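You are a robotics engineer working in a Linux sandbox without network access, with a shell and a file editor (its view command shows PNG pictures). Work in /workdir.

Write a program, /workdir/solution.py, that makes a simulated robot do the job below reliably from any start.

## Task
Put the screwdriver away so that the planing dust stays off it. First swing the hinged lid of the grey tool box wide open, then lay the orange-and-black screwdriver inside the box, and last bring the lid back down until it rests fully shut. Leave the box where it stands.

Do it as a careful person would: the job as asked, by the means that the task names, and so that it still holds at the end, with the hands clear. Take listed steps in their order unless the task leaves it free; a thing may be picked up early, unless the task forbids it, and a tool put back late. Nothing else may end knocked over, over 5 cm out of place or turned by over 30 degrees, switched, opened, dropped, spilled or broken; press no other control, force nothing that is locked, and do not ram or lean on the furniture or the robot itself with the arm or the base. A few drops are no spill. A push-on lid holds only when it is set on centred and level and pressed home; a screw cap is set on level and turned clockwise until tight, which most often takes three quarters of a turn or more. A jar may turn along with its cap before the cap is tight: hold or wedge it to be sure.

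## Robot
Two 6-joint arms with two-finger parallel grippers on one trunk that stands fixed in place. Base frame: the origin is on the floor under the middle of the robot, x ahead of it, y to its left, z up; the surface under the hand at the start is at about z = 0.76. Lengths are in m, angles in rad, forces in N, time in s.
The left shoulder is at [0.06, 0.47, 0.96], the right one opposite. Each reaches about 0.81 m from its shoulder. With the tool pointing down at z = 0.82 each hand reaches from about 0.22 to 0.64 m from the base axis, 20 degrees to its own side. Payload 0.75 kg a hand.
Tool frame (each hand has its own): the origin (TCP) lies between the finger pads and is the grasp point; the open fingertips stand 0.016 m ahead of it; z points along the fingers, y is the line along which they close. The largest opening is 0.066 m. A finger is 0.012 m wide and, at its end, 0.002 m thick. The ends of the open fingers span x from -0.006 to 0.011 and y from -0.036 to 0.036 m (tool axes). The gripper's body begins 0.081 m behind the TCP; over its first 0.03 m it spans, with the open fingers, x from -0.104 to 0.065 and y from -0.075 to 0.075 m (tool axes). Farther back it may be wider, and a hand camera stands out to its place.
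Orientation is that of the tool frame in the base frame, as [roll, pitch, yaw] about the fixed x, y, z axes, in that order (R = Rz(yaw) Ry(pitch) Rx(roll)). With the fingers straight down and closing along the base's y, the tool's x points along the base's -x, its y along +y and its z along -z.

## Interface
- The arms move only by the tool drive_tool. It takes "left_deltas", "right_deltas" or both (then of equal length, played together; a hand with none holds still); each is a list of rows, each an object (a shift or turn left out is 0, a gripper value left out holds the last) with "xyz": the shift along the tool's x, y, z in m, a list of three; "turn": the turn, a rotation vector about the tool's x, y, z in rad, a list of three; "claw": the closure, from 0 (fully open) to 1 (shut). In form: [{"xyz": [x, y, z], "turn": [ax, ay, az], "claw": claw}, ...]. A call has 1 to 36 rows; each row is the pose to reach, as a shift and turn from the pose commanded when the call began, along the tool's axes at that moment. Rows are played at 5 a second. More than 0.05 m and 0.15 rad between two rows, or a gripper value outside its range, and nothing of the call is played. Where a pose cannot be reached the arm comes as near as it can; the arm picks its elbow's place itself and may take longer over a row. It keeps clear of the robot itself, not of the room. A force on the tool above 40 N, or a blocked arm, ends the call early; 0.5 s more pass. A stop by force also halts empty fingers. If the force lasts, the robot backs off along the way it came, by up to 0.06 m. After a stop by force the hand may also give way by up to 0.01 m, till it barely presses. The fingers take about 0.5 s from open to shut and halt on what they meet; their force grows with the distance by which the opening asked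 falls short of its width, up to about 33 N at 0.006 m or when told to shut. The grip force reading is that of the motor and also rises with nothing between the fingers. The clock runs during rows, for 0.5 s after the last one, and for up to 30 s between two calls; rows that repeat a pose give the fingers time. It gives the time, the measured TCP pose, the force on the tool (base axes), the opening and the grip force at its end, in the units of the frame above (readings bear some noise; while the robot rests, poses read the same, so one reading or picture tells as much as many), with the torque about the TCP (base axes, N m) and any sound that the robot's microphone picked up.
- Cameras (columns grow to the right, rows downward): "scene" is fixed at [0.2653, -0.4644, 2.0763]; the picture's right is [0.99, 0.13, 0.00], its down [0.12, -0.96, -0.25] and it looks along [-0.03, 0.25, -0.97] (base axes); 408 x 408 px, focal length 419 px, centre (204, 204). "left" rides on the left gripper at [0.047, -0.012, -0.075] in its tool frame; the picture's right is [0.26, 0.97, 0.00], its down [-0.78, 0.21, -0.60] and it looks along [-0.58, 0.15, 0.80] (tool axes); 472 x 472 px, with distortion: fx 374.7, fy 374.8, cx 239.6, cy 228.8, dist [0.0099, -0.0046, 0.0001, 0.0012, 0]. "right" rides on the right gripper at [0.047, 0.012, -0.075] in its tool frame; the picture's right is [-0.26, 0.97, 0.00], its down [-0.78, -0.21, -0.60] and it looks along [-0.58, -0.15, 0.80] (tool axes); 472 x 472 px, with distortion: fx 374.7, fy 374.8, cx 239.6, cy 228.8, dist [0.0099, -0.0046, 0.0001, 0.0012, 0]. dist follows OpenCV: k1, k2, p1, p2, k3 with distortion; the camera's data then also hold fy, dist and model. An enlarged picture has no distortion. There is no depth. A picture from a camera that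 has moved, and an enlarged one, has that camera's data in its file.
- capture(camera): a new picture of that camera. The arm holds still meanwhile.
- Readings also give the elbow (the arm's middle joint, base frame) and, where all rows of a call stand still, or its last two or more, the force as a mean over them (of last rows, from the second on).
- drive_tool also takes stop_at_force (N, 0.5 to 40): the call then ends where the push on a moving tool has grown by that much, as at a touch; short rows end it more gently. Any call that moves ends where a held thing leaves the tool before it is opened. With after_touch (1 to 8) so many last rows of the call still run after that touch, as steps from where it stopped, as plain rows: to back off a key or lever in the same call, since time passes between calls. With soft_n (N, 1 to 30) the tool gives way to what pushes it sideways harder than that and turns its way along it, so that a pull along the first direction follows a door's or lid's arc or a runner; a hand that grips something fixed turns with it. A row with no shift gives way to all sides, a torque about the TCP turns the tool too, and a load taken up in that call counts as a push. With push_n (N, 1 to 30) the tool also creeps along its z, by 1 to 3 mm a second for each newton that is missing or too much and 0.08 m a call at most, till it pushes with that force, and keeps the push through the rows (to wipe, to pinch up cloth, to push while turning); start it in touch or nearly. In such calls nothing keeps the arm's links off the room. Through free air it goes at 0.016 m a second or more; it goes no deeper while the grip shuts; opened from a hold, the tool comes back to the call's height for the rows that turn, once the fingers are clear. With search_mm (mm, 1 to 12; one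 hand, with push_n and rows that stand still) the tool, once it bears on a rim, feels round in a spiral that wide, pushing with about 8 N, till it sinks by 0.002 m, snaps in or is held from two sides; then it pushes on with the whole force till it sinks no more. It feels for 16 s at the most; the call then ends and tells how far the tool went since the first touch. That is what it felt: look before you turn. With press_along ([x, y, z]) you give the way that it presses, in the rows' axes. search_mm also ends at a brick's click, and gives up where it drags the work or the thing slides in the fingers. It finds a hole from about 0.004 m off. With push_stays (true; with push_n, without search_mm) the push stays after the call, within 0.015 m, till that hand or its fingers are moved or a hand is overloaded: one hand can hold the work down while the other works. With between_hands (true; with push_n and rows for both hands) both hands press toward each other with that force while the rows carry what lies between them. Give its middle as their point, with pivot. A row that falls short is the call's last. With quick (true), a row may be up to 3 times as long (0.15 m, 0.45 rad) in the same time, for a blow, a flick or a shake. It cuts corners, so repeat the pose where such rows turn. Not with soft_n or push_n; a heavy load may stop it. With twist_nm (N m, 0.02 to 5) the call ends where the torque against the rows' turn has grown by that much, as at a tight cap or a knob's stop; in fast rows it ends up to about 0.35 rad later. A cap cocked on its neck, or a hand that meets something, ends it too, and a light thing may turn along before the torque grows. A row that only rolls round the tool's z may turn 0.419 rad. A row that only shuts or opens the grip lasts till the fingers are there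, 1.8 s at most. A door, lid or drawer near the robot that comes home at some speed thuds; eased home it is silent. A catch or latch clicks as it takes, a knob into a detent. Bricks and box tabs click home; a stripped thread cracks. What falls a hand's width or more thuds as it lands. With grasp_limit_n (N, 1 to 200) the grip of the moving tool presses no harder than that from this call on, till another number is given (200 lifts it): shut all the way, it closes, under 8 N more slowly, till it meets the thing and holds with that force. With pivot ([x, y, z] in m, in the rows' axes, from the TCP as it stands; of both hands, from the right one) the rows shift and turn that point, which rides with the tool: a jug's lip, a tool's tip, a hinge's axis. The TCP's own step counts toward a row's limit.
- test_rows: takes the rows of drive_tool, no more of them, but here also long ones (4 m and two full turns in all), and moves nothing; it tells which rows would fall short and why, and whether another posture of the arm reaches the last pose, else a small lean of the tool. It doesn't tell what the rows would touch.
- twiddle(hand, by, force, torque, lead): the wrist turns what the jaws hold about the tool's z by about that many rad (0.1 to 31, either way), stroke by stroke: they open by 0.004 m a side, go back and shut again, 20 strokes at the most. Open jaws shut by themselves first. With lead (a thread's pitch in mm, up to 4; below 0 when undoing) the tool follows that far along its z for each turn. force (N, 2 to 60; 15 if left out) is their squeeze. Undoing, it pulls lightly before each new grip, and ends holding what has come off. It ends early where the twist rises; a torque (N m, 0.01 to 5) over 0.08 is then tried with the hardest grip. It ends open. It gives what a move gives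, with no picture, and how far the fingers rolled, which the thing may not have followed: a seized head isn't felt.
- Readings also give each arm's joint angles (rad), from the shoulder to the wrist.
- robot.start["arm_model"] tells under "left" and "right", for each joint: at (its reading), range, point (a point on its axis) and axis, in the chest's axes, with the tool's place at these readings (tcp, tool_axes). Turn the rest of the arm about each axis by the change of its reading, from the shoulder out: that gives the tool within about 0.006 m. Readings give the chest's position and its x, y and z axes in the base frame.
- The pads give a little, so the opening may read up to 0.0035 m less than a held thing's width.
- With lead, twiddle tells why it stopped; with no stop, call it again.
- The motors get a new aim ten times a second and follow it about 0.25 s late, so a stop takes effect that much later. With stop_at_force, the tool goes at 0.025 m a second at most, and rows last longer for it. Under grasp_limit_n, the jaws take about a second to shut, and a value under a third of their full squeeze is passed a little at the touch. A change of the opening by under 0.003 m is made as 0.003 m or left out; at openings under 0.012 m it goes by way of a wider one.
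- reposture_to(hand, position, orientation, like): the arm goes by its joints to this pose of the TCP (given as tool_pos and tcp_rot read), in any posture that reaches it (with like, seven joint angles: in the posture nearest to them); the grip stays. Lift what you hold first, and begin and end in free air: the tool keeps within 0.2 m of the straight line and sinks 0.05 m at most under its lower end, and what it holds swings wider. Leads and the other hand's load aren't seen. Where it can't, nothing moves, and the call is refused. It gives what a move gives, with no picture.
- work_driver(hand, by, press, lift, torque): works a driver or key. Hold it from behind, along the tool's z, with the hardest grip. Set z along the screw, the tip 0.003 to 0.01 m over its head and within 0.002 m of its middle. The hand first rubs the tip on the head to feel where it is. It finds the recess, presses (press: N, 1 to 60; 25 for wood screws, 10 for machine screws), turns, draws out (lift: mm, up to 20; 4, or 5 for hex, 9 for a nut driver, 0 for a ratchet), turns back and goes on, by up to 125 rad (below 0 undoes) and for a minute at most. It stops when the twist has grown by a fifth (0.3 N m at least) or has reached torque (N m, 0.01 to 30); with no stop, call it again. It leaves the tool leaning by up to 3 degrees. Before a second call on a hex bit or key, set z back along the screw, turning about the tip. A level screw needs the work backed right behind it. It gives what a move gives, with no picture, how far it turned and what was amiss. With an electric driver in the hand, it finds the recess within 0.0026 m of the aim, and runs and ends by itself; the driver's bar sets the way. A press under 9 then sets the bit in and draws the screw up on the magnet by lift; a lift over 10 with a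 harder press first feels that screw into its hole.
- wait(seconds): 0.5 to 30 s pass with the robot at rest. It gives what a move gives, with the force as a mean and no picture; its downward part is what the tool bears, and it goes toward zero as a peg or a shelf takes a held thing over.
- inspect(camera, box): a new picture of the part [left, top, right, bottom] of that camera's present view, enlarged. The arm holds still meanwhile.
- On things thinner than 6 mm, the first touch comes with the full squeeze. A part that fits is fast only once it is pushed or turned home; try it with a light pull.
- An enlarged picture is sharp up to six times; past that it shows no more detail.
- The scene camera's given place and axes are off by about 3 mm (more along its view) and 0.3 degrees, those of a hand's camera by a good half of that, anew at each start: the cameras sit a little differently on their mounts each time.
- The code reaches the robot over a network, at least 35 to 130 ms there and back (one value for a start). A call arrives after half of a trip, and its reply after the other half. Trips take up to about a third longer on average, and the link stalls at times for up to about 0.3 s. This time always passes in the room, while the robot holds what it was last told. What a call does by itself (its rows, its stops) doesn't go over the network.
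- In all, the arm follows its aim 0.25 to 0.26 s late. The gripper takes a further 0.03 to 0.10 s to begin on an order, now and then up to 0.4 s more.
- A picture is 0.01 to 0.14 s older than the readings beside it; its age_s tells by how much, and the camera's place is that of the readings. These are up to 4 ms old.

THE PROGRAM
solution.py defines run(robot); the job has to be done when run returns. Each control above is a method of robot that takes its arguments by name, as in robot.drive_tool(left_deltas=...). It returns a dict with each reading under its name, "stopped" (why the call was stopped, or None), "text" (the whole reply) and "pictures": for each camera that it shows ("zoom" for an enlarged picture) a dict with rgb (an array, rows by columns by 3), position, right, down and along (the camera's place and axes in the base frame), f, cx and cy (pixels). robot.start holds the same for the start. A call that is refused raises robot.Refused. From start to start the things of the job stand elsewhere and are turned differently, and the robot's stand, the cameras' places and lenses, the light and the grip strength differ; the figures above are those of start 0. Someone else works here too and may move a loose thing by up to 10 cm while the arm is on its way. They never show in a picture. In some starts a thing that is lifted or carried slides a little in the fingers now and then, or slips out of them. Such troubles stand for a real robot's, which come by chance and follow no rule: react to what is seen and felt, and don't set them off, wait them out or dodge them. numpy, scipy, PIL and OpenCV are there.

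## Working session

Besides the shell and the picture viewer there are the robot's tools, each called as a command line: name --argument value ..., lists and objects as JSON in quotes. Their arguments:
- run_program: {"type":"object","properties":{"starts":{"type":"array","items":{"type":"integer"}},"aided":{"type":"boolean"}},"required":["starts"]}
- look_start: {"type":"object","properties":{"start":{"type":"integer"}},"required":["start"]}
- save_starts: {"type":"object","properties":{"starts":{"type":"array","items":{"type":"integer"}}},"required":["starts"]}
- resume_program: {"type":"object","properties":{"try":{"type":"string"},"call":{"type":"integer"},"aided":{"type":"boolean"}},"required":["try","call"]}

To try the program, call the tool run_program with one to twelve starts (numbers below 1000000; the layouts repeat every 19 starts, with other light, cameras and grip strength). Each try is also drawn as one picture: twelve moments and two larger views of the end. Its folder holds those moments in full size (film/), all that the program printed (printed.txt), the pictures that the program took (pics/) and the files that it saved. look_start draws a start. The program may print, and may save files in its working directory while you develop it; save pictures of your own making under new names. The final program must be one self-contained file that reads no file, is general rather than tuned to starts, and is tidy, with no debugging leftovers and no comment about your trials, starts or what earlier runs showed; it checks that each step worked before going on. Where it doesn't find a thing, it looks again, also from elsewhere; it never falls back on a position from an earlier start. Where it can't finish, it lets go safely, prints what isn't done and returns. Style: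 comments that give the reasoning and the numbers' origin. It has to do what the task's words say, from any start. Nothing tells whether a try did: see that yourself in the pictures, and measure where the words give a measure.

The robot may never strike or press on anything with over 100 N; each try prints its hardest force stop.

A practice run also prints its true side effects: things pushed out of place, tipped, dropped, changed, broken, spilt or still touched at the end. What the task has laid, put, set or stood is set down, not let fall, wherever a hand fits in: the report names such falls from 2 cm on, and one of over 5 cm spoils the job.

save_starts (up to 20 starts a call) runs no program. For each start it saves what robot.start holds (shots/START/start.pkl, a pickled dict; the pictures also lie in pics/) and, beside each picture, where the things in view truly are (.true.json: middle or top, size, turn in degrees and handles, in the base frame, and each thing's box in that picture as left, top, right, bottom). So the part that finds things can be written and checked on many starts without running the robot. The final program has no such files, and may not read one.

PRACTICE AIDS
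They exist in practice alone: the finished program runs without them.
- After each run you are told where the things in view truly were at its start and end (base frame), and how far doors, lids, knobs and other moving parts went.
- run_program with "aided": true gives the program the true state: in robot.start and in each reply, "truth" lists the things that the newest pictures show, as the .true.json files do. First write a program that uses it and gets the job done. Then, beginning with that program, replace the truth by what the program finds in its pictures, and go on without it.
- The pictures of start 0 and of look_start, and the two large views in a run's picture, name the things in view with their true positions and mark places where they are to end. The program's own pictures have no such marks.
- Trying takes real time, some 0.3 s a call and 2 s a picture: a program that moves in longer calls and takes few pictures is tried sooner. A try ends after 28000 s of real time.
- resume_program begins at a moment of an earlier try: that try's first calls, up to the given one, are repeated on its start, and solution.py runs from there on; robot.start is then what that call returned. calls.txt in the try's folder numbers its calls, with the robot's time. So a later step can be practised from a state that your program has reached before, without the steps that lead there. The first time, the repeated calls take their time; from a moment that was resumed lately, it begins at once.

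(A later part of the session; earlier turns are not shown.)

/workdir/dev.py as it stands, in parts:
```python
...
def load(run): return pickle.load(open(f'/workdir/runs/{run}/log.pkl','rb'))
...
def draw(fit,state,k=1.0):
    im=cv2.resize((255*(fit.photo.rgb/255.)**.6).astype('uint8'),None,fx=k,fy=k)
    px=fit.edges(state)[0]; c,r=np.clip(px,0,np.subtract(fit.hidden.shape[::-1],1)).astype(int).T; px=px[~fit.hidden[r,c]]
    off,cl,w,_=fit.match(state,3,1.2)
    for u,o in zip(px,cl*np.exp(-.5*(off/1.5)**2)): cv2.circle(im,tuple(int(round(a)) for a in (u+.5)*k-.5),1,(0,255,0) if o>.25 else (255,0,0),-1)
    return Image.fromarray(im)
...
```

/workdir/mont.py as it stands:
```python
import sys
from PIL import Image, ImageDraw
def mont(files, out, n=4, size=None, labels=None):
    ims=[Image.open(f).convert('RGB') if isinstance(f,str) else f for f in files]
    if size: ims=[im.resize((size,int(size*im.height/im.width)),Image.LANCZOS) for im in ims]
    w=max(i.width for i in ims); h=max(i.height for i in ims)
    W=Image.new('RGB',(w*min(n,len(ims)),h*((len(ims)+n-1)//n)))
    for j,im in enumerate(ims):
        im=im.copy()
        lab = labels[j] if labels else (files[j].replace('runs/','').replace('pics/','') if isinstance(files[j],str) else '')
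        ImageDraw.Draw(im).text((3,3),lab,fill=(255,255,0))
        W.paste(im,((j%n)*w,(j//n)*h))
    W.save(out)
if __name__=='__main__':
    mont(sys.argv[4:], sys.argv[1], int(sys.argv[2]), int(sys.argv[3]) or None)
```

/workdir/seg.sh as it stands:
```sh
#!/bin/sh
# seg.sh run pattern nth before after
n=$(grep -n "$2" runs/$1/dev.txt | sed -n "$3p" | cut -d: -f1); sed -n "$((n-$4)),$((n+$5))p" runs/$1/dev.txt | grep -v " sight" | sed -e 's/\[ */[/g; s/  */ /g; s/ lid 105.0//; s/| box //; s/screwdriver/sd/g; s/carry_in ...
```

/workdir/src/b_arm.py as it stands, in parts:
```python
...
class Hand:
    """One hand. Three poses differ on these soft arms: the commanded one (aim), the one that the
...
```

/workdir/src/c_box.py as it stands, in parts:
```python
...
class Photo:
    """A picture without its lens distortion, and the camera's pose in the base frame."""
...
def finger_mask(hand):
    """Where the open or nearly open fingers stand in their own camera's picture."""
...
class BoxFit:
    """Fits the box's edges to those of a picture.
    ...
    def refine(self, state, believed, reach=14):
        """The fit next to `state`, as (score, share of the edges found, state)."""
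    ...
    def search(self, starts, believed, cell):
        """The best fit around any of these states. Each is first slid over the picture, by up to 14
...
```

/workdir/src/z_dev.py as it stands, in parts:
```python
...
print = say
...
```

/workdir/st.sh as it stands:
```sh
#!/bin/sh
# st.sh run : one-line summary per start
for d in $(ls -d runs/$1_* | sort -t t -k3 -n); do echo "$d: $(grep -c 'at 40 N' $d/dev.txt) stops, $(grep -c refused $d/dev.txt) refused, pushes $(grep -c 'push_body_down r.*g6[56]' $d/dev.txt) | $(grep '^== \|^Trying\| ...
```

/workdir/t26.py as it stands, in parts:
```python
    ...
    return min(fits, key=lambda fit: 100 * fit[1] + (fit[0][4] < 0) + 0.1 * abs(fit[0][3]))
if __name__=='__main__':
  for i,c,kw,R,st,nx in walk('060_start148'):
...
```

run_program --starts '[134,137,138,144,148,142]' --aided true

```text
start 134: the program ran to its end; ended at 526 s after 430 calls; force stops 0; side effects: none; picture: runs/062_start134/film.png
truly, at the start (base frame, m): tool box lid middle [0.332, 0.064, 0.927], turned to -0.0 degrees (shut 0.0, open 105.0); cross screwdriver middle [0.373, -0.444, 0.775], turned -98.0 degrees; tool box middle [0.333, 0.064, 0.821], turned -81.0 degrees
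truly, at the end (base frame, m): tool box lid middle [0.496, 0.103, 0.977], turned to 105.0 degrees (shut 0.0, open 105.0); cross screwdriver middle [0.295, -0.248, 0.768], turned -160.0 degrees; tool box middle [0.324, 0.073, 0.822], turned -80.0 degrees
truly, parts that move: tool box lid turns from 0 (shut) to 105 (open) degrees: -0 at the start, -0 to 105 on the way, 105 at the end
Trying to open the lid: the lid's catch did not give.
DEV DROP False
Trying to lay the screwdriver in the box: the handle slipped.
Trying to lay the screwdriver in the box: the screwdriver first had to be taken away from the box's wall.
Trying to lay the screwdriver in the box: the hand cannot get at the screwdriver.
Trying to lay the screwdriver in the box: the hand cannot get at the screwdriver.
Trying to lay the screwdriver in the box: the hand cannot get at the screwdriver.
Trying to lay the screwdriver in the box: the hand cannot get at the screwdriver.
Not done: lay the screwdriver in the box; shut the lid.

start 137: the program ran to its end; ended at 447 s after 290 calls; force stops 0; side effects: tool box was pushed out of place; picture: runs/062_start137/film.png
truly, at the start (base frame, m): tool box lid middle [0.354, 0.154, 0.927], turned to -0.0 degrees (shut 0.0, open 105.0); cross screwdriver middle [0.409, -0.226, 0.775], turned -93.0 degrees; tool box middle [0.355, 0.154, 0.821], turned -84.0 degrees
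truly, at the end (base frame, m): tool box lid middle [0.349, 0.078, 0.927], turned to -0.0 degrees (shut 0.0, open 105.0); cross screwdriver middle [0.353, 0.053, 0.775], turned 116.0 degrees; tool box middle [0.35, 0.078, 0.822], turned -74.0 degrees
truly, parts that move: tool box lid turns from 0 (shut) to 105 (open) degrees: -0 at the start, -0 to 105 on the way, -0 at the end
Trying to lay the screwdriver in the box: the handle slipped.
DEV DROP False
Trying to lay the screwdriver in the box: the handle slipped.
Trying to shut the lid: the left camera did not find the tool box.
The screwdriver lies in the tool box and the lid is shut.

start 138: the program ran to its end; ended at 453 s after 320 calls; force stops 0; side effects: none; picture: runs/062_start138/film.png
truly, at the start (base frame, m): tool box lid middle [0.369, 0.016, 0.927], turned to -0.0 degrees (shut 0.0, open 105.0); cross screwdriver middle [0.372, -0.476, 0.775], turned 117.0 degrees; tool box middle [0.37, 0.016, 0.821], turned -91.0 degrees
truly, at the end (base frame, m): tool box lid middle [0.371, 0.023, 0.927], turned to -0.0 degrees (shut 0.0, open 105.0); cross screwdriver middle [0.378, -0.02, 0.774], turned 86.0 degrees; tool box middle [0.372, 0.023, 0.822], turned -91.0 degrees
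truly, parts that move: tool box lid turns from 0 (shut) to 105 (open) degrees: -0 at the start, -0 to 105 on the way, -0 at the end
DEV DROP False
Trying to lay the screwdriver in the box: the handle slipped.
Trying to lay the screwdriver in the box: the screwdriver first had to be taken away from the box's wall.
The screwdriver lies in the tool box and the lid is shut.

start 144: the program ran to its end; ended at 462 s after 336 calls; force stops 0; side effects: tool box was pushed out of place; picture: runs/062_start144/film.png
truly, at the start (base frame, m): tool box lid middle [0.39, 0.001, 0.927], turned to -0.0 degrees (shut 0.0, open 105.0); cross screwdriver middle [0.367, -0.338, 0.775], turned 148.0 degrees; tool box middle [0.391, 0.001, 0.821], turned -86.0 degrees
truly, at the end (base frame, m): tool box lid middle [0.351, 0.07, 0.927], turned to -0.0 degrees (shut 0.0, open 105.0); cross screwdriver middle [0.333, 0.04, 0.779], turned 89.0 degrees; tool box middle [0.352, 0.07, 0.822], turned -96.0 degrees
truly, parts that move: tool box lid turns from 0 (shut) to 105 (open) degrees: -0 at the start, -0 to 105 on the way, -0 at the end
DEV DROP False
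Trying to lay the screwdriver in the box: the handle slipped.
Trying to lay the screwdriver in the box: the hand did not get down into the box.
The screwdriver lies in the tool box and the lid is shut.

start 148: the program ran to its end; ended at 387 s after 277 calls; force stops 0; side effects: screwdriver was dropped, not set down; cross screwdriver was let fall 6 cm into its place; picture: runs/062_start148/film.png
truly, at the start (base frame, m): tool box lid middle [0.322, 0.171, 0.927], turned to -0.0 degrees (shut 0.0, open 105.0); cross screwdriver middle [0.326, -0.216, 0.775], turned -1.0 degrees; tool box middle [0.323, 0.171, 0.821], turned -86.0 degrees
truly, at the end (base frame, m): tool box lid middle [0.495, 0.195, 0.977], turned to 105.0 degrees (shut 0.0, open 105.0); cross screwdriver middle [0.265, -0.076, 0.772], turned -165.0 degrees; tool box middle [0.321, 0.18, 0.822], turned -85.0 degrees
truly, parts that move: tool box lid turns from 0 (shut) to 105 (open) degrees: -0 at the start, -0 to 105 on the way, 105 at the end
DEV DROP False
Trying to lay the screwdriver in the box: the handle slipped.
Trying to lay the screwdriver in the box: the hand cannot get at the screwdriver.
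Trying to lay the screwdriver in the box: the screwdriver is not where it was seen.
Trying to lay the screwdriver in the box: the screwdriver is not where it was seen.
Trying to lay the screwdriver in the box: the screwdriver is not where it was seen.
Trying to lay the screwdriver in the box: the hand cannot get at the screwdriver.
Not done: lay the screwdriver in the box; shut the lid.

start 142: the program ran to its end; ended at 407 s after 273 calls; force stops 0; side effects: none; picture: runs/062_start142/film.png
truly, at the start (base frame, m): tool box lid middle [0.391, 0.014, 0.927], turned to -0.0 degrees (shut 0.0, open 105.0); cross screwdriver middle [0.313, -0.398, 0.775], turned -99.0 degrees; tool box middle [0.392, 0.014, 0.821], turned -100.0 degrees
truly, at the end (base frame, m): tool box lid middle [0.395, 0.023, 0.927], turned to -0.0 degrees (shut 0.0, open 105.0); cross screwdriver middle [0.405, -0.016, 0.779], turned 72.0 degrees; tool box middle [0.396, 0.023, 0.822], turned -100.0 degrees
truly, parts that move: tool box lid turns from 0 (shut) to 105 (open) degrees: -0 at the start, -0 to 105 on the way, -0 at the end
A hand fell short along the lid's arc.
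DEV DROP False
Trying to lay the screwdriver in the box: the handle slipped.
The screwdriver lies in the tool box and the lid is shut.
```

```bash
cd /workdir; ./st.sh 062; ./seg.sh 062_start137 "== shut_lid" 1 22 42 170
```

```text
runs/062_start134: 0 stops, 0 refused, pushes 4 | open [0.333, 0.064] -81.0  the lid's catch did not give. open [0.365, 0.057] -78.0 put_back [0.37, 0.062] -81.0 stow [0.324, 0.064] -80.0  the handle slipped. stow [0.324, 0.073] -80.0  the screwdriver first had to be taken away from the box's wall. stow [0.324, 0.073] -80.0  the hand cannot get at the screwdriver. stow [0.324, 0.073] -80.0  the hand cannot get at the screwdriver. stow [0.324, 0.073] -80.0  the hand cannot get at the screwdriver. stow [0.324, 0.073] -80.0  the hand cannot get at the screwdriver. Not done: lay the screwdriver in the box; shut the lid. 
runs/062_start137: 0 stops, 0 refused, pushes 1 | open [0.355, 0.154] -84.0 stow [0.363, 0.158] -83.0  the handle slipped. stow [0.363, 0.158] -83.0  the handle slipped. stow [0.363, 0.165] -83.0 shut [0.363, 0.173] -84.0  the left camera did not find the tool box. shut [0.35, 0.078] -74.0 
runs/062_start138: 0 stops, 0 refused, pushes 1 | open [0.37, 0.016] -91.0 put_back [0.38, 0.018] -90.0 stow [0.369, 0.019] -91.0  the handle slipped. stow [0.369, 0.021] -91.0  the screwdriver first had to be taken away from the box's wall. stow [0.369, 0.021] -91.0 shut [0.369, 0.021] -91.0 
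runs/062_start142: 0 stops, 0 refused, pushes 1 | open [0.392, 0.014] -100.0 put_back [0.401, 0.024] -100.0 stow [0.389, 0.013] -100.0  the handle slipped. stow [0.393, 0.022] -101.0 shut [0.393, 0.022] -101.0 
runs/062_start144: 0 stops, 0 refused, pushes 1 | open [0.391, 0.001] -86.0 put_back [0.404, 0.008] -86.0 stow [0.384, 0.001] -86.0  the handle slipped. stow [0.384, 0.005] -86.0  the hand did not get down into the box. stow [0.35, 0.069] -97.0 shut [0.35, 0.069] -97.0 
runs/062_start148: 0 stops, 0 refused, pushes 1 | open [0.323, 0.171] -86.0 put_back [0.329, 0.181] -85.0 stow [0.32, 0.172] -85.0  the handle slipped. stow [0.321, 0.18] -85.0  the hand cannot get at the screwdriver. stow [0.321, 0.18] -85.0  the screwdriver is not where it was seen. stow [0.321, 0.18] -85.0  the screwdriver is not where it was seen. stow [0.321, 0.18] -85.0  the screwdriver is not where it was seen. stow [0.321, 0.18] -85.0  the hand cannot get at the screwdriver. Not done: lay the screwdriver in the box; shut the lid. 
194 move_jaws r [-20 -229 35] p52 lag [-2 7 3] F [-7 -12 8] g33.6 [0.363, 0.168] -83 t0 sd [-25 -220 15] y-175 t155
195 arrive r [-34 -220 74] p54 lag [6 7 28] F [0 0 -9] g33.3 [0.363, 0.168] -83 t0 sd [-34 -219 50] y-177 t152
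196 arrive r [-20 -214 218] p54 lag [1 1 30] F [-1 0 -9] g33.3 [0.363, 0.172] -84 t0 sd [-19 -211 194] y-179 t151
197 arrive r [-39 -328 233] p73 lag [1 -2 17] F [14 12 -1] g33.3 [0.363, 0.172] -84 t0 sd [-37 -332 209] y175 t123
198 arrive r [-39 -333 220] p75 lag [0 1 16] F [14 10 1] g33.3 [0.363, 0.172] -84 t0 sd [-35 -336 197] y105 t121
199 arrive r [-1 -122 179] p71 lag [0 4 12] F [-17 -24 -7] g33.3 [0.363, 0.172] -84 t0 sd [3 -123 154] y105 t123
200 arrive r [1 -79 131] p72 lag [0 5 11] F [-13 -21 -4] g33.3 [0.363, 0.172] -84 t0 sd [5 -81 106] y105 t122
201 arrive r [1 -77 113] p72 lag [-1 3 8] F [4 5 6] g33.3 [0.363, 0.172] -84 t0 sd [4 -79 88] y105 t122
202 lower r [-1 -78 78] p72 lag [1 2 13] F [7 10 3] g33.1 [0.363, 0.172] -84 t0 sd [2 -79 53] y105 t122
203 lower r [-1 -79 57] p72 lag [1 2 9] F [4 7 4] g33.1 [0.363, 0.172] -84 t0 sd [4 -81 31] y105 t121
204 lower r [1 -78 46] p71 lag [1 1 -3] F [3 3 12] g33.1 [0.363, 0.172] -84 t0 sd [5 -80 21] y104 t124
205 touch_down r [1 -77 46] p71 lag [0 0 -6] F [2 1 16] g33.1 [0.363, 0.173] -84 t0
206 move_jaws r [1 -77 46] p71 lag [0 0 3] F [-4 -5 6] g33.1 [0.363, 0.173] -84 t0
207 move_jaws r [1 -80 40] p72 lag [0 3 9] F [-13 -20 2] g54.2 [0.363, 0.173] -84 t0
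208 let_go r [-2 -82 103] p74 lag [2 7 38] F [-1 -2 -8] g54.2 [0.363, 0.173] -84 t0 sd [8 -79 21] y105 t115
209 look_into_box r [1 -172 181] p72 lag [2 0 27] F [17 20 1] g66.1 [0.363, 0.173] -84 t0 sd [8 -79 21] y105 t115
 .. 211 sd_from_hand (([2.7, -61.9, 14. ]), 96, True)
212 withdraw r [2 -169 298] p71 lag [0 -1 9] F [-17 -21 -11] g66.1 [0.363, 0.173] -84 t0
213 withdraw r [4 -328 290] p72 lag [-1 -3 17] F [16 11 6] g66.1 [0.363, 0.173] -84 t0
214 swing r [-313 -839 394] p89 lag [260 532 -94] F [4 -11 8] g66.1 [0.363, 0.173] -84 t0
 .. 215 box_in_photo 38/0.44 73/0.72 (([0.36 , 0.1804]), np.float64(6.0), 104)
== shut_lid call 215 t 307 box [0.363, 0.173] -84.0
216 swing l [-84 341 308] p13 lag [-94 185 87] F [1 1 4] g65.8 [0.363, 0.173] -84 t0
217 come_to_see l [-84 310 185] p11 lag [-1 -2 -4] F [1 4 6] g65.8 [0.363, 0.173] -84 t0
219 swing r [-85 -341 309] p13 lag [-165 -526 91] F [2 -2 6] g66.1 [0.363, 0.173] -84 t0
220 come_to_see r [-84 -309 178] p12 lag [-1 0 3] F [3 1 5] g66.1 [0.363, 0.173] -84 t0
222 shut_lid l [208 276 246] p8 lag [4 2 8] F [-15 -5 2] g0.0 r [61 -283 302] p8 lag [5 2 7] F [-12 -7 0] g0.0 [0.363, 0.173] -84 t0
223 shut_lid l [235 183 245] p8 lag [3 -1 6] F [-17 -3 2] g0.0 [0.363, 0.173] -84 t0
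224 shut_lid r [85 -186 287] p9 lag [4 4 11] F [-12 -10 1] g0.0 [0.363, 0.173] -84 t0
225 shut_lid r [87 -183 292] p8 lag [3 3 11] F [-14 -12 0] g0.0 [0.363, 0.173] -84 t0
226 carry_lid l [214 181 247] p8 lag [-4 -1 25] F [20 3 -6] g0.0 r [93 -181 292] p8 lag [2 1 11] F [-14 -10 1] g0.0 [0.363, 0.173] -84 t0 lid 104.2
227 carry_lid l [190 182 283] p8 lag [-5 -3 21] F [19 3 -5] g0.0 r [82 -182 272] p9 lag [-4 -2 29] F [16 11 -5] g0.0 [0.363, 0.173] -84 t0 lid 94.1
228 carry_lid l [168 180 291] p8 lag [-7 -3 20] F [18 5 -4] g0.0 r [52 -183 287] p8 lag [-3 -3 27] F [14 11 -3] g0.0 [0.363, 0.173] -84 t0 lid 86.6
229 carry_lid l [141 179 300] p8 lag [-5 -2 16] F [18 1 -4] g0.0 r [29 -183 279] p8 lag [-2 -3 24] F [13 10 -4] g0.0 [0.363, 0.173] -84 t0 lid 76.5
230 carry_lid l [117 179 303] p8 lag [-4 0 14] F [15 1 -4] g0.0 r [11 -185 263] p8 lag [-4 -2 25] F [12 10 -4] g0.0 [0.363, 0.173] -84 t0 lid 68.2
231 carry_lid l [95 180 302] p8 lag [-5 0 14] F [15 2 -3] g0.0 r [-10 -183 250] p8 lag [-4 -3 23] F [12 11 -5] g0.0 [0.363, 0.174] -84 t0 lid 52.7
232 carry_lid l [70 181 300] p8 lag [-5 -1 11] F [15 2 -4] g0.0 r [-28 -185 243] p7 lag [-2 -1 11] F [5 4 1] g0.0 [0.363, 0.174] -84 t0 lid 46.8
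233 shut_lid l [62 277 322] p8 lag [0 1 4] F [-10 -8 0] g0.0 [0.363, 0.174] -84 t0 lid 46.6
234 lower_lid r [-42 -185 218] p7 lag [2 0 5] F [0 0 4] g0.0 [0.363, 0.174] -84 t0 lid 38.4
235 lower_lid r [-48 -184 189] p8 lag [0 0 6] F [-1 1 4] g0.0 [0.364, 0.174] -84 t0 lid 29.5
236 lower_lid r [-57 -185 167] p8 lag [1 1 8] F [2 3 4] g0.0 [0.364, 0.174] -84 t0 lid 21.1
237 lower_lid r [-59 -185 150] p8 lag [0 2 5] F [0 -2 7] g0.0 [0.365, 0.175] -84 t0 lid 14.9
238 lower_lid r [-59 -185 151] p7 lag [0 -2 -3] F [3 6 8] g0.0 [0.365, 0.175] -84 t0 lid 14.8
239 lower_lid r [-61 -193 148] p6 lag [1 -8 -14] F [2 10 14] g0.0 [0.365, 0.175] -84 t0 lid 11.9
240 lower_lid r [-62 -205 144] p7 lag [4 -11 -23] F [1 11 19] g0.0 [0.365, 0.175] -83 t0 lid 7.8
241 lower_lid r [-61 -213 142] p7 lag [6 -16 -30] F [3 20 24] g0.0 [0.365, 0.174] -83 t0 lid 5.9
242 lower_lid r [-53 -246 141] p8 lag [-1 -15 -32] F [6 21 22] g0.0 [0.347, 0.151] -75 t0 lid 5.0
243 withdraw r [-50 -306 140] p8 lag [-6 -14 -31] F [9 19 26] g0.0 [0.34, 0.094] -71 t0 lid 4.9
244 withdraw r [-58 -322 226] p14 lag [0 3 22] F [0 -2 -13] g0.0 [0.332, 0.082] -73 t0 lid 30.0
245 swing r [-302 -851 391] p88 lag [189 562 -144] F [1 -1 -9] g0.0 [0.332, 0.082] -73 t0 lid 2.3
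246 shut_lid l [-85 309 185] p12 lag [-1 -1 -2] F [3 3 6] g66.1 [0.332, 0.082] -73 t0 lid 2.3
247 withdraw l [-88 367 182] p12 lag [2 1 2] F [-4 -9 3] g66.1 [0.332, 0.082] -73 t0 lid 2.3
248 withdraw l [-87 370 274] p11 lag [1 -3 7] F [0 -1 -9] g66.1 [0.332, 0.082] -73 t0 lid 2.3
249 swing l [-156 534 390] p88 lag [102 -164 -111] F [1 2 -6] g66.1 [0.332, 0.082] -73 t0 lid 2.3
250 swing l [-186 29 440] p19 lag [-26 504 -40] F [0 -2 6] g66.1 [0.332, 0.082] -73 t0 lid 2.3
251 come_to_see l [-187 -11 196] p6 lag [2 0 0] F [0 1 5] g66.1 [0.332, 0.082] -73 t0 lid 2.3
253 see_seam l [-159 -9 179] p6 lag [5 0 1] F [-4 2 5] g65.8 [0.336, 0.081] -73 t0 lid 2.1
255 look l [-157 -10 186] p6 lag [2 0 14] F [-3 -8 -10] g66.1 [0.338, 0.081] -74 t0 lid 2.4
257 see_seam l [-136 -7 178] p6 lag [4 -2 2] F [-5 12 6] g65.8 [0.348, 0.079] -74 t0 lid 2.1
```

```bash
cd /workdir; ./seg.sh 062_start144 "did not get down" 1 48 8 170
```

```text
178 sd_from_around r [-162 -586 395] p89 lag [-2 2 5] F [6 -5 9] g66.0 [0.384, 0.005] -86 t0 sd [-25 -231 17] y20 t43
 .. 179 sd_from_hand (([-0.4, -203.4, 29.6]), 6, False)
 .. 179 plan_hold (0, 12, 33)
180 swing r [-1 -208 273] p55 lag [-134 -386 127] F [2 0 6] g66.0 [0.384, 0.005] -86 t0
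181 close_in r [-108 -319 186] p56 lag [-1 -1 6] F [12 3 -1] g66.0 [0.384, 0.005] -86 t0 sd [-25 -231 17] y20 t43
 .. 182 sd_from_hand (([-21.1, -228. , 26.8]), 8, False)
 .. 182 plan_hold (0, 12, 33)
183 close_in r [-80 -300 122] p55 lag [5 4 3] F [-10 -3 2] g66.0 [0.384, 0.005] -86 t0 sd [-25 -231 17] y20 t43
 .. 184 sd_from_hand (([-18. , -232.1, 24.2]), 8, False)
 .. 184 plan_hold (0, 9, 33)
185 close_in r [-59 -268 72] p56 lag [5 3 3] F [-9 -5 4] g66.0 [0.384, 0.005] -86 t0 sd [-25 -231 17] y20 t43
 .. 186 sd_from_hand (([-19. , -234.8, 23.3]), 8, False)
 .. 186 plan_hold (0, 9, 33)
187 take_hold r [-23 -266 72] p56 lag [5 1 4] F [-12 -2 4] g53.8 [0.384, 0.005] -86 t0 sd [-25 -231 17] y20 t43
188 take_hold r [-22 -268 72] p56 lag [3 1 5] F [-11 -2 2] g53.8 [0.384, 0.005] -86 t0 sd [-25 -231 17] y20 t43
189 arrive r [-24 -259 59] p56 lag [5 3 3] F [-8 -3 6] g53.8 [0.384, 0.005] -86 t0 sd [-25 -231 17] y20 t43
190 arrive r [-20 -249 44] p56 lag [4 2 4] F [-8 -5 5] g53.8 [0.384, 0.005] -86 t0 sd [-25 -231 17] y20 t43
191 arrive r [-20 -242 36] p56 lag [4 2 3] F [-6 -4 5] g53.8 [0.384, 0.005] -86 t0 sd [-25 -231 17] y20 t43
192 touch_down r [-20 -241 34] p56 lag [4 3 2] F [-8 -6 9] g53.8 [0.384, 0.005] -86 t0 sd [-25 -231 17] y20 t43
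193 touch_down r [-19 -241 34] p56 lag [3 4 -1] F [-8 -9 16] g53.8 [0.384, 0.005] -86 t0 sd [-25 -231 17] y20 t43
194 touch_down r [-18 -240 34] p55 lag [3 5 -3] F [-10 -16 23] g53.5 [0.384, 0.005] -86 t0 sd [-25 -231 17] y20 t43
195 move_jaws r [-18 -241 33] p56 lag [3 6 3] F [-10 -10 11] g53.5 [0.384, 0.005] -86 t0 sd [-25 -231 17] y20 t43
196 move_jaws r [-20 -236 33] p56 lag [5 2 4] F [-8 -5 4] g29.7 [0.384, 0.005] -86 t0 sd [-27 -226 17] y19 t44
197 arrive r [-18 -236 79] p59 lag [8 4 18] F [-2 -2 -10] g29.7 [0.384, 0.005] -86 t0 sd [-29 -228 62] y18 t45
198 arrive r [-6 -237 214] p59 lag [-1 6 24] F [4 -1 -13] g29.7 [0.38, 0.01] -87 t0 sd [-15 -230 194] y31 t55
199 arrive r [-38 -324 234] p79 lag [-2 0 10] F [14 4 0] g29.7 [0.342, 0.037] -99 t0 sd [-45 -327 214] y96 t84
200 arrive r [-41 -330 221] p81 lag [-1 1 9] F [15 4 1] g29.7 [0.342, 0.037] -99 t0 sd [-47 -333 201] y93 t86
201 arrive r [0 -126 181] p82 lag [-2 7 3] F [-12 -17 1] g29.0 [0.349, 0.071] -97 t0 sd [-5 -136 161] y-91 t89
202 arrive r [0 -80 131] p81 lag [-2 8 3] F [-10 -14 4] g29.0 [0.35, 0.073] -97 t0 sd [-6 -93 125] y-89 t92
203 arrive r [1 -73 113] p80 lag [-3 2 0] F [4 3 7] g28.7 [0.35, 0.073] -97 t0 sd [-6 -85 111] y-90 t94
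204 lower r [-4 -74 84] p81 lag [2 -2 -1] F [2 6 7] g28.7 [0.35, 0.073] -97 t0 sd [-11 -83 84] y-90 t94
205 lower r [1 -77 63] p81 lag [1 -4 -10] F [-7 -4 16] g28.7 [0.35, 0.072] -97 t0 sd [-7 -83 65] y-92 t94
206 cib r [-9 -86 72] p83 lag [9 4 28] F [-1 2 -12] g28.7 [0.35, 0.072] -97 t0 sd [-16 -92 75] y-88 t91
207 cib r [4 -80 129] p81 lag [5 5 29] F [0 1 -10] g28.7 [0.35, 0.072] -97 t0 sd [-2 -87 132] y-92 t94
208 cib r [7 -114 180] p80 lag [-1 -1 24] F [15 14 -3] g28.7 [0.35, 0.072] -97 t0 sd [0 -120 183] y-94 t95
209 cib r [-40 -329 234] p80 lag [-2 -2 11] F [10 4 -2] g28.7 [0.35, 0.069] -97 t0 sd [-45 -338 237] y-91 t93
210 cib r [-41 -332 227] p81 lag [-1 0 4] F [7 2 5] g28.7 [0.35, 0.069] -97 t0 sd [-46 -341 230] y-91 t93
211 cib r [-16 -235 222] p60 lag [0 2 2] F [3 -1 6] g28.7 [0.35, 0.069] -97 t0 sd [-30 -241 221] y-138 t65
212 cib r [-16 -231 95] p58 lag [1 -1 1] F [3 0 5] g28.7 [0.35, 0.069] -97 t0 sd [-33 -235 94] y-135 t63
213 lower r [-15 -233 94] p58 lag [1 -2 0] F [1 1 4] g28.7 [0.35, 0.069] -97 t0 sd [-32 -237 93] y-135 t63
214 lower r [-15 -236 64] p58 lag [1 0 0] F [3 0 5] g28.7 [0.35, 0.069] -97 t0 sd [-33 -240 63] y-135 t63
215 lower r [-14 -235 45] p58 lag [0 1 1] F [5 0 5] g28.7 [0.35, 0.069] -97 t0 sd [-32 -238 44] y-135 t63
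216 touch_down r [-14 -234 41] p58 lag [0 1 1] F [3 -1 6] g28.7 [0.35, 0.069] -97 t0
217 touch_down r [-14 -234 38] p58 lag [1 1 0] F [1 -1 7] g28.7 [0.35, 0.069] -97 t0
218 touch_down r [-14 -234 37] p57 lag [0 0 -3] F [-7 -7 17] g28.7 [0.35, 0.069] -97 t0
219 move_jaws r [-14 -234 37] p57 lag [0 0 3] F [0 1 3] g28.7 [0.35, 0.069] -97 t0
220 move_jaws r [-15 -235 37] p58 lag [1 1 4] F [6 1 2] g53.5 [0.35, 0.069] -97 t0
221 let_go r [-20 -235 130] p59 lag [6 3 17] F [-1 0 -9] g53.5 [0.35, 0.069] -97 t0 sd [-98 -211 15] y-132 t22
Trying to lay the sd in the box: the hand did not get down into the box.
222 withdraw r [-13 -234 278] p59 lag [-1 1 19] F [1 0 -9] g53.5 [0.35, 0.069] -97 t0
223 withdraw r [-11 -328 286] p58 lag [-2 -1 11] F [15 2 1] g53.5 [0.35, 0.069] -97 t0
224 swing r [-290 -681 390] p88 lag [244 368 -94] F [1 -1 -8] g53.5 [0.35, 0.069] -97 t0
 .. 225 box_in_photo 36/0.54 81/0.81 (([0.3536, 0.0673]), np.float64(-6.8), 103)
== stow_sd call 225 t 292 box [0.35, 0.069] -97.0
226 swing r [-20 -331 300] p90 lag [-149 -435 100] F [0 1 7] g53.5 [0.35, 0.069] -97 t0
227 come_to_see r [-2 -203 233] p89 lag [2 4 7] F [-9 -11 -3] g65.7 [0.35, 0.069] -97 t0 sd [-14 -285 15] y-132 t22
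```

```bash
cd /workdir; ./seg.sh 062_start134 "cannot get at" 1 14 0 150;  ./seg.sh 062_start134 "cannot get at" 2 14 0 150; echo; ./seg.sh 062_start148 "cannot get at" 1 14 0 150; ./seg.sh 062_start148 "not where" 1 14 0 150
```

```text
358 swing r [-22 -333 296] p89 lag [-223 -432 104] F [-11 -8 -5] g53.8 [0.324, 0.073] -80 t0
359 come_to_see r [-2 -200 240] p89 lag [3 4 4] F [-12 -13 -4] g65.7 [0.324, 0.073] -80 t0 sd [-37 -297 15] y-160 t173
361 look_into_box r [0 -150 192] p89 lag [3 5 4] F [-10 -14 -2] g65.7 [0.324, 0.073] -80 t0 sd [-37 -297 15] y-160 t173
 .. 363 sd_from_hand None
364 withdraw r [1 -147 277] p88 lag [2 1 6] F [-10 -16 -8] g65.7 [0.324, 0.073] -80 t0 sd [-37 -297 15] y-160 t173
365 withdraw r [6 -325 267] p89 lag [-2 -4 16] F [15 10 4] g65.7 [0.324, 0.073] -80 t0 sd [-37 -297 15] y-160 t173
366 swing r [-316 -724 395] p89 lag [233 453 -114] F [5 -11 7] g65.7 [0.324, 0.073] -80 t0
 .. 368 sd_from_above (([-32.9, -299.7, 15.2]), -170, False)
 .. 368 plan_hold (0, -6, -6)
369 swing r [-33 -302 260] p82 lag [-206 -461 140] F [0 1 6] g65.7 [0.324, 0.073] -80 t0
370 close_in r [53 -306 218] p82 lag [6 2 6] F [-12 -8 -1] g65.7 [0.324, 0.073] -80 t0 sd [-37 -297 15] y-160 t173
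 .. 371 sd_from_hand (([-46.4, -269.8, 13.3]), -174, False)
Trying to lay the sd in the box: the hand cannot get at the sd.
379 look_into_box r [1 -150 189] p89 lag [2 4 9] F [-10 -14 -2] g65.7 [0.324, 0.073] -80 t0 sd [-37 -297 15] y-160 t173
 .. 381 sd_from_hand None
382 withdraw r [3 -148 278] p89 lag [0 1 11] F [-11 -14 -7] g65.7 [0.324, 0.073] -80 t0 sd [-37 -297 15] y-160 t173
383 withdraw r [4 -328 272] p89 lag [0 -1 17] F [16 9 4] g65.7 [0.324, 0.073] -80 t0 sd [-37 -297 15] y-160 t173
384 swing r [-316 -723 394] p89 lag [232 453 -108] F [5 -11 6] g65.7 [0.324, 0.073] -80 t0
385 swing r [-180 -640 395] p89 lag [-122 -102 5] F [-2 0 -4] g65.7 [0.324, 0.073] -80 t0
386 sd_from_around r [-180 -639 395] p89 lag [-1 2 5] F [-1 -1 -4] g65.7 [0.324, 0.073] -80 t0 sd [-37 -297 15] y-160 t173
 .. 387 sd_from_hand (([4.8, -292.2, 41.6]), -173, False)
 .. 387 plan_hold (0, -9, -9)
388 swing r [2 -297 282] p78 lag [-119 -368 118] F [-9 -7 -2] g65.7 [0.324, 0.073] -80 t0
389 close_in r [90 -313 249] p77 lag [4 2 6] F [-15 -8 -6] g65.7 [0.324, 0.073] -80 t0 sd [-37 -297 15] y-160 t173
 .. 390 sd_from_hand (([-46.5, -264.2, 14.8]), -173, False)
Trying to lay the sd in the box: the hand cannot get at the sd.

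 .. 175 sd_from_hand None
176 withdraw r [2 -176 273] p75 lag [-1 1 10] F [-12 -20 -8] g65.7 [0.321, 0.18] -85 t0 sd [-29 -243 16] y-165 t101
177 withdraw r [3 -326 266] p76 lag [-1 -3 17] F [12 12 5] g65.7 [0.321, 0.18] -85 t0 sd [-29 -243 16] y-165 t101
178 swing r [-256 -861 395] p89 lag [201 560 -116] F [6 -10 6] g65.7 [0.321, 0.18] -85 t0
179 swing r [-127 -765 395] p89 lag [-123 -103 5] F [-4 2 -9] g65.7 [0.321, 0.18] -85 t0
180 sd_from_around r [-127 -765 395] p89 lag [-1 1 5] F [-4 1 -9] g65.7 [0.321, 0.18] -85 t0 sd [-29 -243 16] y-165 t101
 .. 181 sd_from_hand (([1.7, -255.1, 15.4]), -171, False)
 .. 181 plan_hold (-20, 24, -24)
182 swing r [3 -261 253] p57 lag [-84 -512 147] F [-13 -12 -3] g65.7 [0.321, 0.18] -85 t0
183 close_in r [124 -349 177] p56 lag [3 0 9] F [-23 -11 -3] g65.7 [0.321, 0.18] -85 t0 sd [-29 -243 16] y-165 t101
 .. 184 sd_from_hand (([-22. , -227.6, 13.4]), -168, False)
 .. 184 plan_hold (-20, 12, -30)
185 close_in r [32 -294 97] p58 lag [2 4 21] F [15 9 -6] g65.7 [0.321, 0.18] -85 t0 sd [-29 -243 16] y-165 t101
 .. 186 sd_from_hand (([-23.4, -234.6, 16.8]), -169, False)
Trying to lay the sd in the box: the hand cannot get at the sd.
 .. 196 sd_from_hand None
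197 withdraw r [0 -177 270] p76 lag [0 3 13] F [-10 -16 -9] g65.7 [0.321, 0.18] -85 t0 sd [-29 -243 16] y-165 t101
198 withdraw r [0 -326 267] p77 lag [0 -2 15] F [12 12 6] g65.7 [0.321, 0.18] -85 t0 sd [-29 -243 16] y-165 t101
199 swing r [-256 -861 395] p89 lag [200 562 -117] F [5 -10 7] g65.7 [0.321, 0.18] -85 t0
 .. 201 sd_from_above (([-22.9, -240.4, 15. ]), -166, False)
 .. 201 plan_hold (180, 21, 30)
202 swing r [-23 -245 257] p55 lag [-179 -630 143] F [1 -1 6] g65.7 [0.321, 0.18] -85 t0
203 close_in r [-136 -360 169] p55 lag [1 1 7] F [7 10 -1] g65.7 [0.321, 0.18] -85 t0 sd [-29 -243 16] y-165 t101
 .. 204 sd_from_hand None
205 close_in r [-84 -311 108] p53 lag [5 4 4] F [-7 -8 4] g65.7 [0.321, 0.18] -85 t0 sd [-29 -243 16] y-165 t101
 .. 206 sd_from_hand None
207 close_in r [-64 -278 59] p54 lag [3 5 4] F [-6 -9 5] g65.7 [0.321, 0.18] -85 t0 sd [-29 -243 16] y-165 t101
 .. 208 sd_from_hand None
Trying to lay the sd in the box: the sd is not where it was seen.
```

```bash
cd /workdir; for d in runs/055_* runs/06[012]_*; do echo -n "$(basename $d): "; grep "lower_lid" $d/dev.txt | tail -6 | sed -e 's/\[ */[/g; s/  */ /g' | awk '{gsub(/[\[\]]/,""); printf "%s,%s/%s/%s  ", $5,$6,$11,$NF}'; echo; done
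```

```text
055_start109: -184,146/4/11.8  -187,142/4/10.0  -197,137/5/5.7  -209,136/4/2.9  -219,136/3/2.1  -244,135/6/2.1  
055_start112: -184,146/3/13.6  -186,143/3/12.0  -196,137/3/7.8  -210,135/3/3.8  -218,135/3/2.3  -244,132/10/2.3  
055_start116: -184,147/5/16.3  -187,144/4/14.5  -200,137/5/8.9  -209,134/5/5.9  -217,132/8/3.5  -244,134/12/2.4  
055_start117: -184,146/5/13.2  -187,143/4/11.6  -197,138/4/7.3  -209,134/4/3.6  -218,134/5/2.3  -244,133/11/2.3  
055_start118: 
055_start121: -184,149/1/15.6  -187,141/4/11.8  -198,137/4/7.8  -206,135/3/5.6  -221,133/5/2.2  -244,136/8/2.2  
055_start122: -184,144/5/12.8  -188,143/4/11.6  -198,137/4/7.3  -209,135/4/4.3  -218,135/3/2.4  -243,135/6/2.4  
055_start124: -185,146/5/13.5  -186,142/5/11.5  -198,138/5/6.8  -208,136/3/3.8  -219,136/3/2.2  -243,131/10/2.2  
055_start126: -185,146/5/13.0  -186,144/4/11.8  -198,138/3/7.2  -210,135/3/3.1  -218,134/5/2.3  -244,135/9/2.3  
055_start129: -185,147/7/14.2  -188,142/7/12.0  -198,138/7/8.1  -208,133/9/4.1  -219,129/15/2.5  -245,137/17/2.5  
055_start130: -184,146/5/12.1  -186,144/4/10.6  -198,138/4/6.1  -209,135/3/2.6  -218,135/4/2.5  -244,132/10/2.5  
055_start132: -184,146/5/13.9  -187,144/4/12.6  -199,136/5/7.1  -209,134/5/4.1  -219,134/7/2.4  -242,136/9/2.4  
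060_start133: -185,147/7/13.7  -185,145/4/12.9  -199,139/3/7.2  -208,135/2/3.5  -218,134/4/2.2  -244,133/9/2.2  
060_start134: 
060_start137: -185,145/8/13.3  -187,142/9/11.4  -197,139/8/8.1  -208,135/7/4.6  -219,132/10/2.3  -246,129/19/2.3  
060_start138: 
060_start139: -184,147/4/14.7  -188,142/5/12.3  -199,138/4/8.2  -208,135/4/5.4  -218,135/4/3.2  -244,136/6/2.3  
060_start142: -185,145/7/12.5  -187,145/5/12.0  -196,140/3/8.0  -210,134/4/2.7  -218,133/5/2.4  -244,133/11/2.4  
060_start144: -185,147/4/14.4  -187,143/4/12.8  -198,138/4/8.0  -208,134/5/4.7  -220,134/6/2.4  -243,134/10/2.4  
060_start147: -184,147/4/12.7  -187,143/3/10.3  -197,137/4/6.2  -209,134/4/2.6  -219,134/5/2.2  -244,133/10/2.2  
060_start148: 
060_start150: -184,148/4/13.6  -186,143/3/11.4  -198,138/3/6.8  -208,135/3/3.5  -218,134/5/2.1  -243,133/10/2.1  
061_start112: -184,146/4/13.9  -189,144/3/12.0  -197,137/4/7.8  -209,135/4/4.1  -219,135/3/2.3  -244,133/9/2.3  
061_start118: -185,147/8/13.3  -186,145/6/11.7  -199,136/7/5.8  -208,133/9/2.6  -219,130/14/2.4  -243,136/16/2.4  
061_start124: -184,146/4/13.4  -186,142/5/11.5  -198,138/4/7.1  -209,135/4/3.3  -218,134/5/2.2  -243,131/12/2.2  
061_start129: -185,145/7/14.3  -187,143/7/12.8  -199,138/6/8.5  -209,132/8/4.2  -219,128/15/2.5  -243,137/17/2.5  
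061_start134: -184,146/5/13.2  -187,142/6/11.1  -198,139/4/7.9  -209,135/4/4.2  -219,135/4/2.3  -244,132/11/2.3  
061_start137: -185,146/9/13.2  -186,144/7/12.3  -197,139/6/7.8  -206,137/3/5.8  -218,134/4/2.7  -249,124/19/2.3  
061_start148: -184,146/7/13.8  -186,143/7/11.9  -198,137/8/6.9  -209,133/9/3.3  -219,130/14/2.4  -243,136/17/2.4  
061_start150: -184,146/4/13.1  -186,142/4/11.3  -198,138/4/7.0  -209,135/4/3.8  -218,135/3/2.1  -245,132/10/2.1  
062_start134: 
062_start137: -185,150/5/14.9  -185,151/-3/14.8  -193,148/-14/11.9  -205,144/-23/7.8  -213,142/-30/5.9  -246,141/-32/5.0  
062_start138: -185,145/7/12.2  -186,143/6/11.4  -197,140/3/7.8  -208,135/3/3.2  -219,133/5/2.4  -243,134/10/2.4  
062_start142: -186,145/7/12.4  -187,143/7/11.6  -197,141/3/8.2  -209,135/2/3.2  -218,134/4/2.4  -244,131/11/2.4  
062_start144: -186,146/6/13.9  -186,144/5/13.3  -198,138/4/8.3  -208,134/5/4.6  -220,132/8/2.4  -243,136/11/2.4  
062_start148: 
```

```bash
cd /workdir; grep -A8 "== shut_lid" runs/062_start137/dev.txt | head -9 | cut -c1-170 | grep "sight\|box_in"; grep -A8 "== shut_lid" runs/061_start137/dev.txt | grep sight; grep -A8 "== shut_lid" runs/060_start137/dev.txt | grep sight;  grep -A8 "== shut_lid" runs/061_start118/dev.txt | grep sight; python3 - <<'E'
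import pickle,numpy as np
from PIL import Image
ims=[]
for d in ('062_start137','061_start137'):
    L=pickle.load(open(f'/workdir/runs/{d}/log.pkl','rb'))
    idx=[i for i,l in enumerate(L) if l[0]=='capture' and l[1].get('camera')=='right']
    i=idx[-1]; print(d,i); ims.append(L[i][2]['pictures']['right']['rgb'])
Image.fromarray(np.hstack(ims)).save('/workdir/view/a.png')
E
```

```text
   .. 218 sight [0/86] score 86 share 0.76 [-14.1   7.2   2.5] [ 0.8  3.4 -1.3] lid 104.5 (105.0)
   .. 221 sight [0/80] score 80 share 0.73 [-2.1 -8.   2. ] [-1.9 -1.8  4.4] lid 103.5 (105.0)
   .. 147 sight [0/85] score 85 share 0.75 [-14.1   7.8   2.7] [ 0.8  3.3 -1.5] lid 104.4 (105.0)
   .. 150 sight [0/87] score 87 share 0.75 [-13.7   1.5  -1.5] [-1.8 -2.8  1.2] lid 105.0 (105.0)
   .. 271 sight [0/86] score 86 share 0.76 [-14.2   7.7   2.7] [ 0.8  3.4 -1.4] lid 104.5 (105.0)
   .. 274 sight [0/76] score 76 share 0.74 [-14.1   1.3  -2.2] [-1.9 -2.9  1.1] lid 105.2 (105.0)
   .. 182 sight [0/91] score 91 share 0.76 [-13.4  -3.6   3.3] [ 1.   3.5 -1.7] lid 104.5 (105.0)
   .. 185 sight [0/79] score 79 share 0.77 [-12.8  -3.2  -3.2] [-1.5 -2.7  1.2] lid 104.9 (105.0)
062_start137 221
061_start137 150
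```

View /workdir/view/a.png

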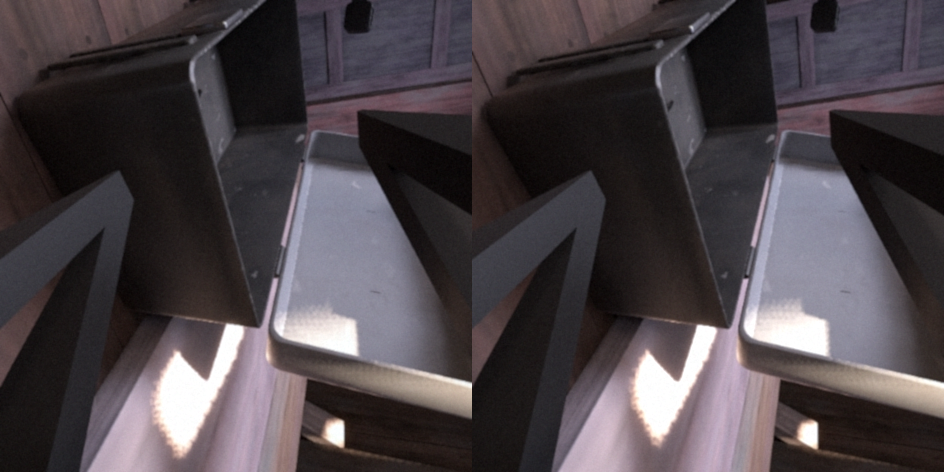

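```bash
cd /workdir; cat dev.py | head -80
```

```text
import pickle, glob, sys, time, types
exec(''.join(open(f'/workdir/src/{n}.py').read() for n in ('a_head','b_arm','c_box')))
import os
for n in ('d_driver','e_job'):
    if os.path.exists(f'/workdir/src/{n}.py'): exec(open(f'/workdir/src/{n}.py').read())
from PIL import Image
from mont import mont
np.set_printoptions(precision=3, suppress=True, linewidth=220)
def load(run): return pickle.load(open(f'/workdir/runs/{run}/log.pkl','rb'))
def scene_runs(): return sorted([g[5:] for g in glob.glob('runs/008_*')+glob.glob('runs/009_*')],key=lambda s:int(s.split('start')[1]))
LAY=pickle.load(open('/workdir/layouts.pkl','rb'))
def tr(r,name):
    for t in r.get('truth') or []:
        if t['name']==name: return t
def draw(fit,state,k=1.0):
    im=cv2.resize((255*(fit.photo.rgb/255.)**.6).astype('uint8'),None,fx=k,fy=k)
    px=fit.edges(state)[0]; c,r=np.clip(px,0,np.subtract(fit.hidden.shape[::-1],1)).astype(int).T; px=px[~fit.hidden[r,c]]
    off,cl,w,_=fit.match(state,3,1.2)
    for u,o in zip(px,cl*np.exp(-.5*(off/1.5)**2)): cv2.circle(im,tuple(int(round(a)) for a in (u+.5)*k-.5),1,(0,255,0) if o>.25 else (255,0,0),-1)
    return Image.fromarray(im)
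def walk(run):
    """yields (i, control, kw, merged readings, state, next state)"""
    L=load(run); R={}; T={}
    for i,(c,kw,r,st) in enumerate(L):
        R.update(r)
        for t in r.get('truth') or []: T[t['name']]=t
        yield i,c,kw,dict(R,truth=list(T.values())),st,(L[i+1][3] if i+1<len(L) else st)
```

```bash
cd /workdir; cat > t27.py <<'E'
from dev import *
import multiprocessing as mp
def cases(run):
    L=load(run); R={}
    for i,(c,kw,r,st) in enumerate(L):
        R.update(r)
        if c=='capture' and kw['camera']!='scene' and i>1 and L[i-1][3].get('where',[''])[0]=='come_to_see' and st['where'][0]=='sight':
            yield i,kw['camera'],dict(R),st,L[i-1][3]['where'][1],[t for l in L[:i+1] for t in l[2].get('truth') or [] if t['name']=='tool box lid'][-1]['now']
def mkfit(side,R,st):
    rig=types.SimpleNamespace(readings=R,box_pos=st['box'][0],box_rot=st['box'][1])
    h=Hand.__new__(Hand); h.rig=rig; h.side=side; h.error_pos,h.error_rot=st[side][:2]
    box_rot=h.error_rot.T@rig.box_rot
    return BoxFit(Photo(R['pictures'][side]),h.read_pos-box_rot@h.pos,box_rot,h.pos,np.repeat([0.012,0.06],3),finger_mask(h))
def changes(fit):
    tilts=(-6,-2,2,6)
    return np.array([np.r_[fit.axes[:,2]*d,fit.axes@np.radians([n,p,r]),0] for d in (-0.014,0,0.014) for n in tilts for p in tilts for r in np.linspace(-10,10,9)])
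def show(f): return '%5.1f %.2f %s %s %.1f'%(f[0],f[1],(f[2][:3]*1000).round(0).astype(int),np.degrees(f[2][3:6]).round(1),f[2][6])
if __name__=='__main__':
    for run in sys.argv[1:]:
        for i,side,R,st,where,lid in cases(run):
            if where!='see_end' or side!='right': continue
            fit=mkfit(side,R,st); g=np.r_[np.zeros(6),105]
            a=fit.search(g+changes(fit),g,3); print(run,i,side,show(a))
            rng=np.random.default_rng(0)
            t=time.time(); out=[fit.refine(a[2]+rng.normal(size=7)*np.r_[fit.spread*0.6,1],g) for _ in range(150)]; out.sort(key=lambda f:-f[0])
            print(time.time()-t)
            for f in out[:150:12]: print('     ',show(f))
E
python3 t27.py 062_start137 060_start137
```

```text
062_start137 221 right  79.8 0.73 [-2 -8  2] [-1.9 -1.8  4.4] 103.5
2.3156378269195557
       80.1 0.73 [-2 -9  3] [-2.  -1.6  4.6] 103.5
       79.5 0.73 [-2 -8  2] [-1.9 -1.7  4.5] 103.4
       73.0 0.76 [ 2  3 -3] [-1.7 -2.3  2.9] 103.8
       69.8 0.72 [-3 -5 -1] [-1.1 -1.9  3.7] 104.6
       69.5 0.72 [-3 -5 -1] [-1.1 -1.9  3.6] 104.6
       69.4 0.72 [-4 -4 -1] [-1.2 -2.   3.4] 104.5
       69.0 0.71 [-4 -4 -1] [-1.2 -2.   3.4] 104.5
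       58.8 0.58 [ 0 -3  5] [-2.1 -0.7  3.7] 104.5
       54.3 0.54 [-16   3  -8] [ 0.2 -1.6  5.7] 107.8
       49.7 0.60 [ -2   5 -24] [-0.6 -5.8  2.4] 102.2
       45.6 0.54 [ 9 -4 -3] [-0.3 -0.2  8.3] 109.5
       40.5 0.49 [ 4  0 -5] [-0.6 -4.6 -2.5] 104.8
       31.9 0.44 [-12 -20 -12] [-1.9 -2.6  0. ] 103.9
060_start137 274 right  75.9 0.74 [-14   1  -2] [-1.9 -2.9  1.1] 105.2
2.2885379791259766
       78.6 0.72 [ -4 -10   3] [-2.  -1.6  4.6] 103.4
       75.9 0.74 [-14   1  -2] [-1.9 -2.9  1.2] 105.2
       72.8 0.76 [ 0  3 -3] [-1.7 -2.3  2.8] 103.8
       69.9 0.71 [ -2 -10   0] [-0.8 -1.5  4.6] 105.1
       68.8 0.71 [-4 -5 -1] [-1.1 -1.9  3.6] 104.7
       68.4 0.71 [-5 -4 -1] [-1.1 -2.   3.4] 104.6
       67.3 0.70 [-6 -3 -2] [-1.2 -2.1  3.1] 104.5
       61.4 0.60 [ -4  22 -18] [ 1.7 -2.2  3.4] 109.8
       57.4 0.56 [-13   8 -14] [ 2.2 -2.1  4.7] 110.2
       51.3 0.60 [ -3 -10 -20] [-0.5 -4.1  4.9] 102.9
       45.5 0.49 [-24 -15  10] [-2.5 -0.3 -1.5] 102.5
       38.6 0.48 [ 6  3 -5] [-1.2 -4.5 -2.4] 103.6
       31.8 0.42 [-5  3 -2] [-1.6 -0.6 -2.9] 104.4
```

```bash
cd /workdir; cat > t28.py <<'E'
from t27 import *
for i,side,R,st,where,lid in cases('060_start137'):
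    if where!='see_end' or side!='right': continue
    fit=mkfit(side,R,st); g=np.r_[np.zeros(6),105]; ims=[]
    for s in ([-4,-10,3,-2,-1.6,4.6,103.4],[-14,1,-2,-1.9,-2.9,1.2,105.2],[0,3,-3,-1.7,-2.3,2.8,103.8]):
        s=np.r_[np.array(s[:3])/1000,np.radians(s[3:6]),s[6]]; f=fit.refine(s,g,4); print(show(f)); ims.append(np.array(draw(fit,f[2],1.5))[:600,:600])
    Image.fromarray(np.hstack(ims)).save('view/a.png')
E
python3 t28.py
```

```text
 78.2 0.72 [ -3 -10   3] [-2.  -1.6  4.7] 103.4
 78.5 0.75 [-14   2  -2] [-1.8 -2.9  1.1] 105.3
 72.9 0.76 [ 1  3 -3] [-1.7 -2.3  2.8] 103.7
```

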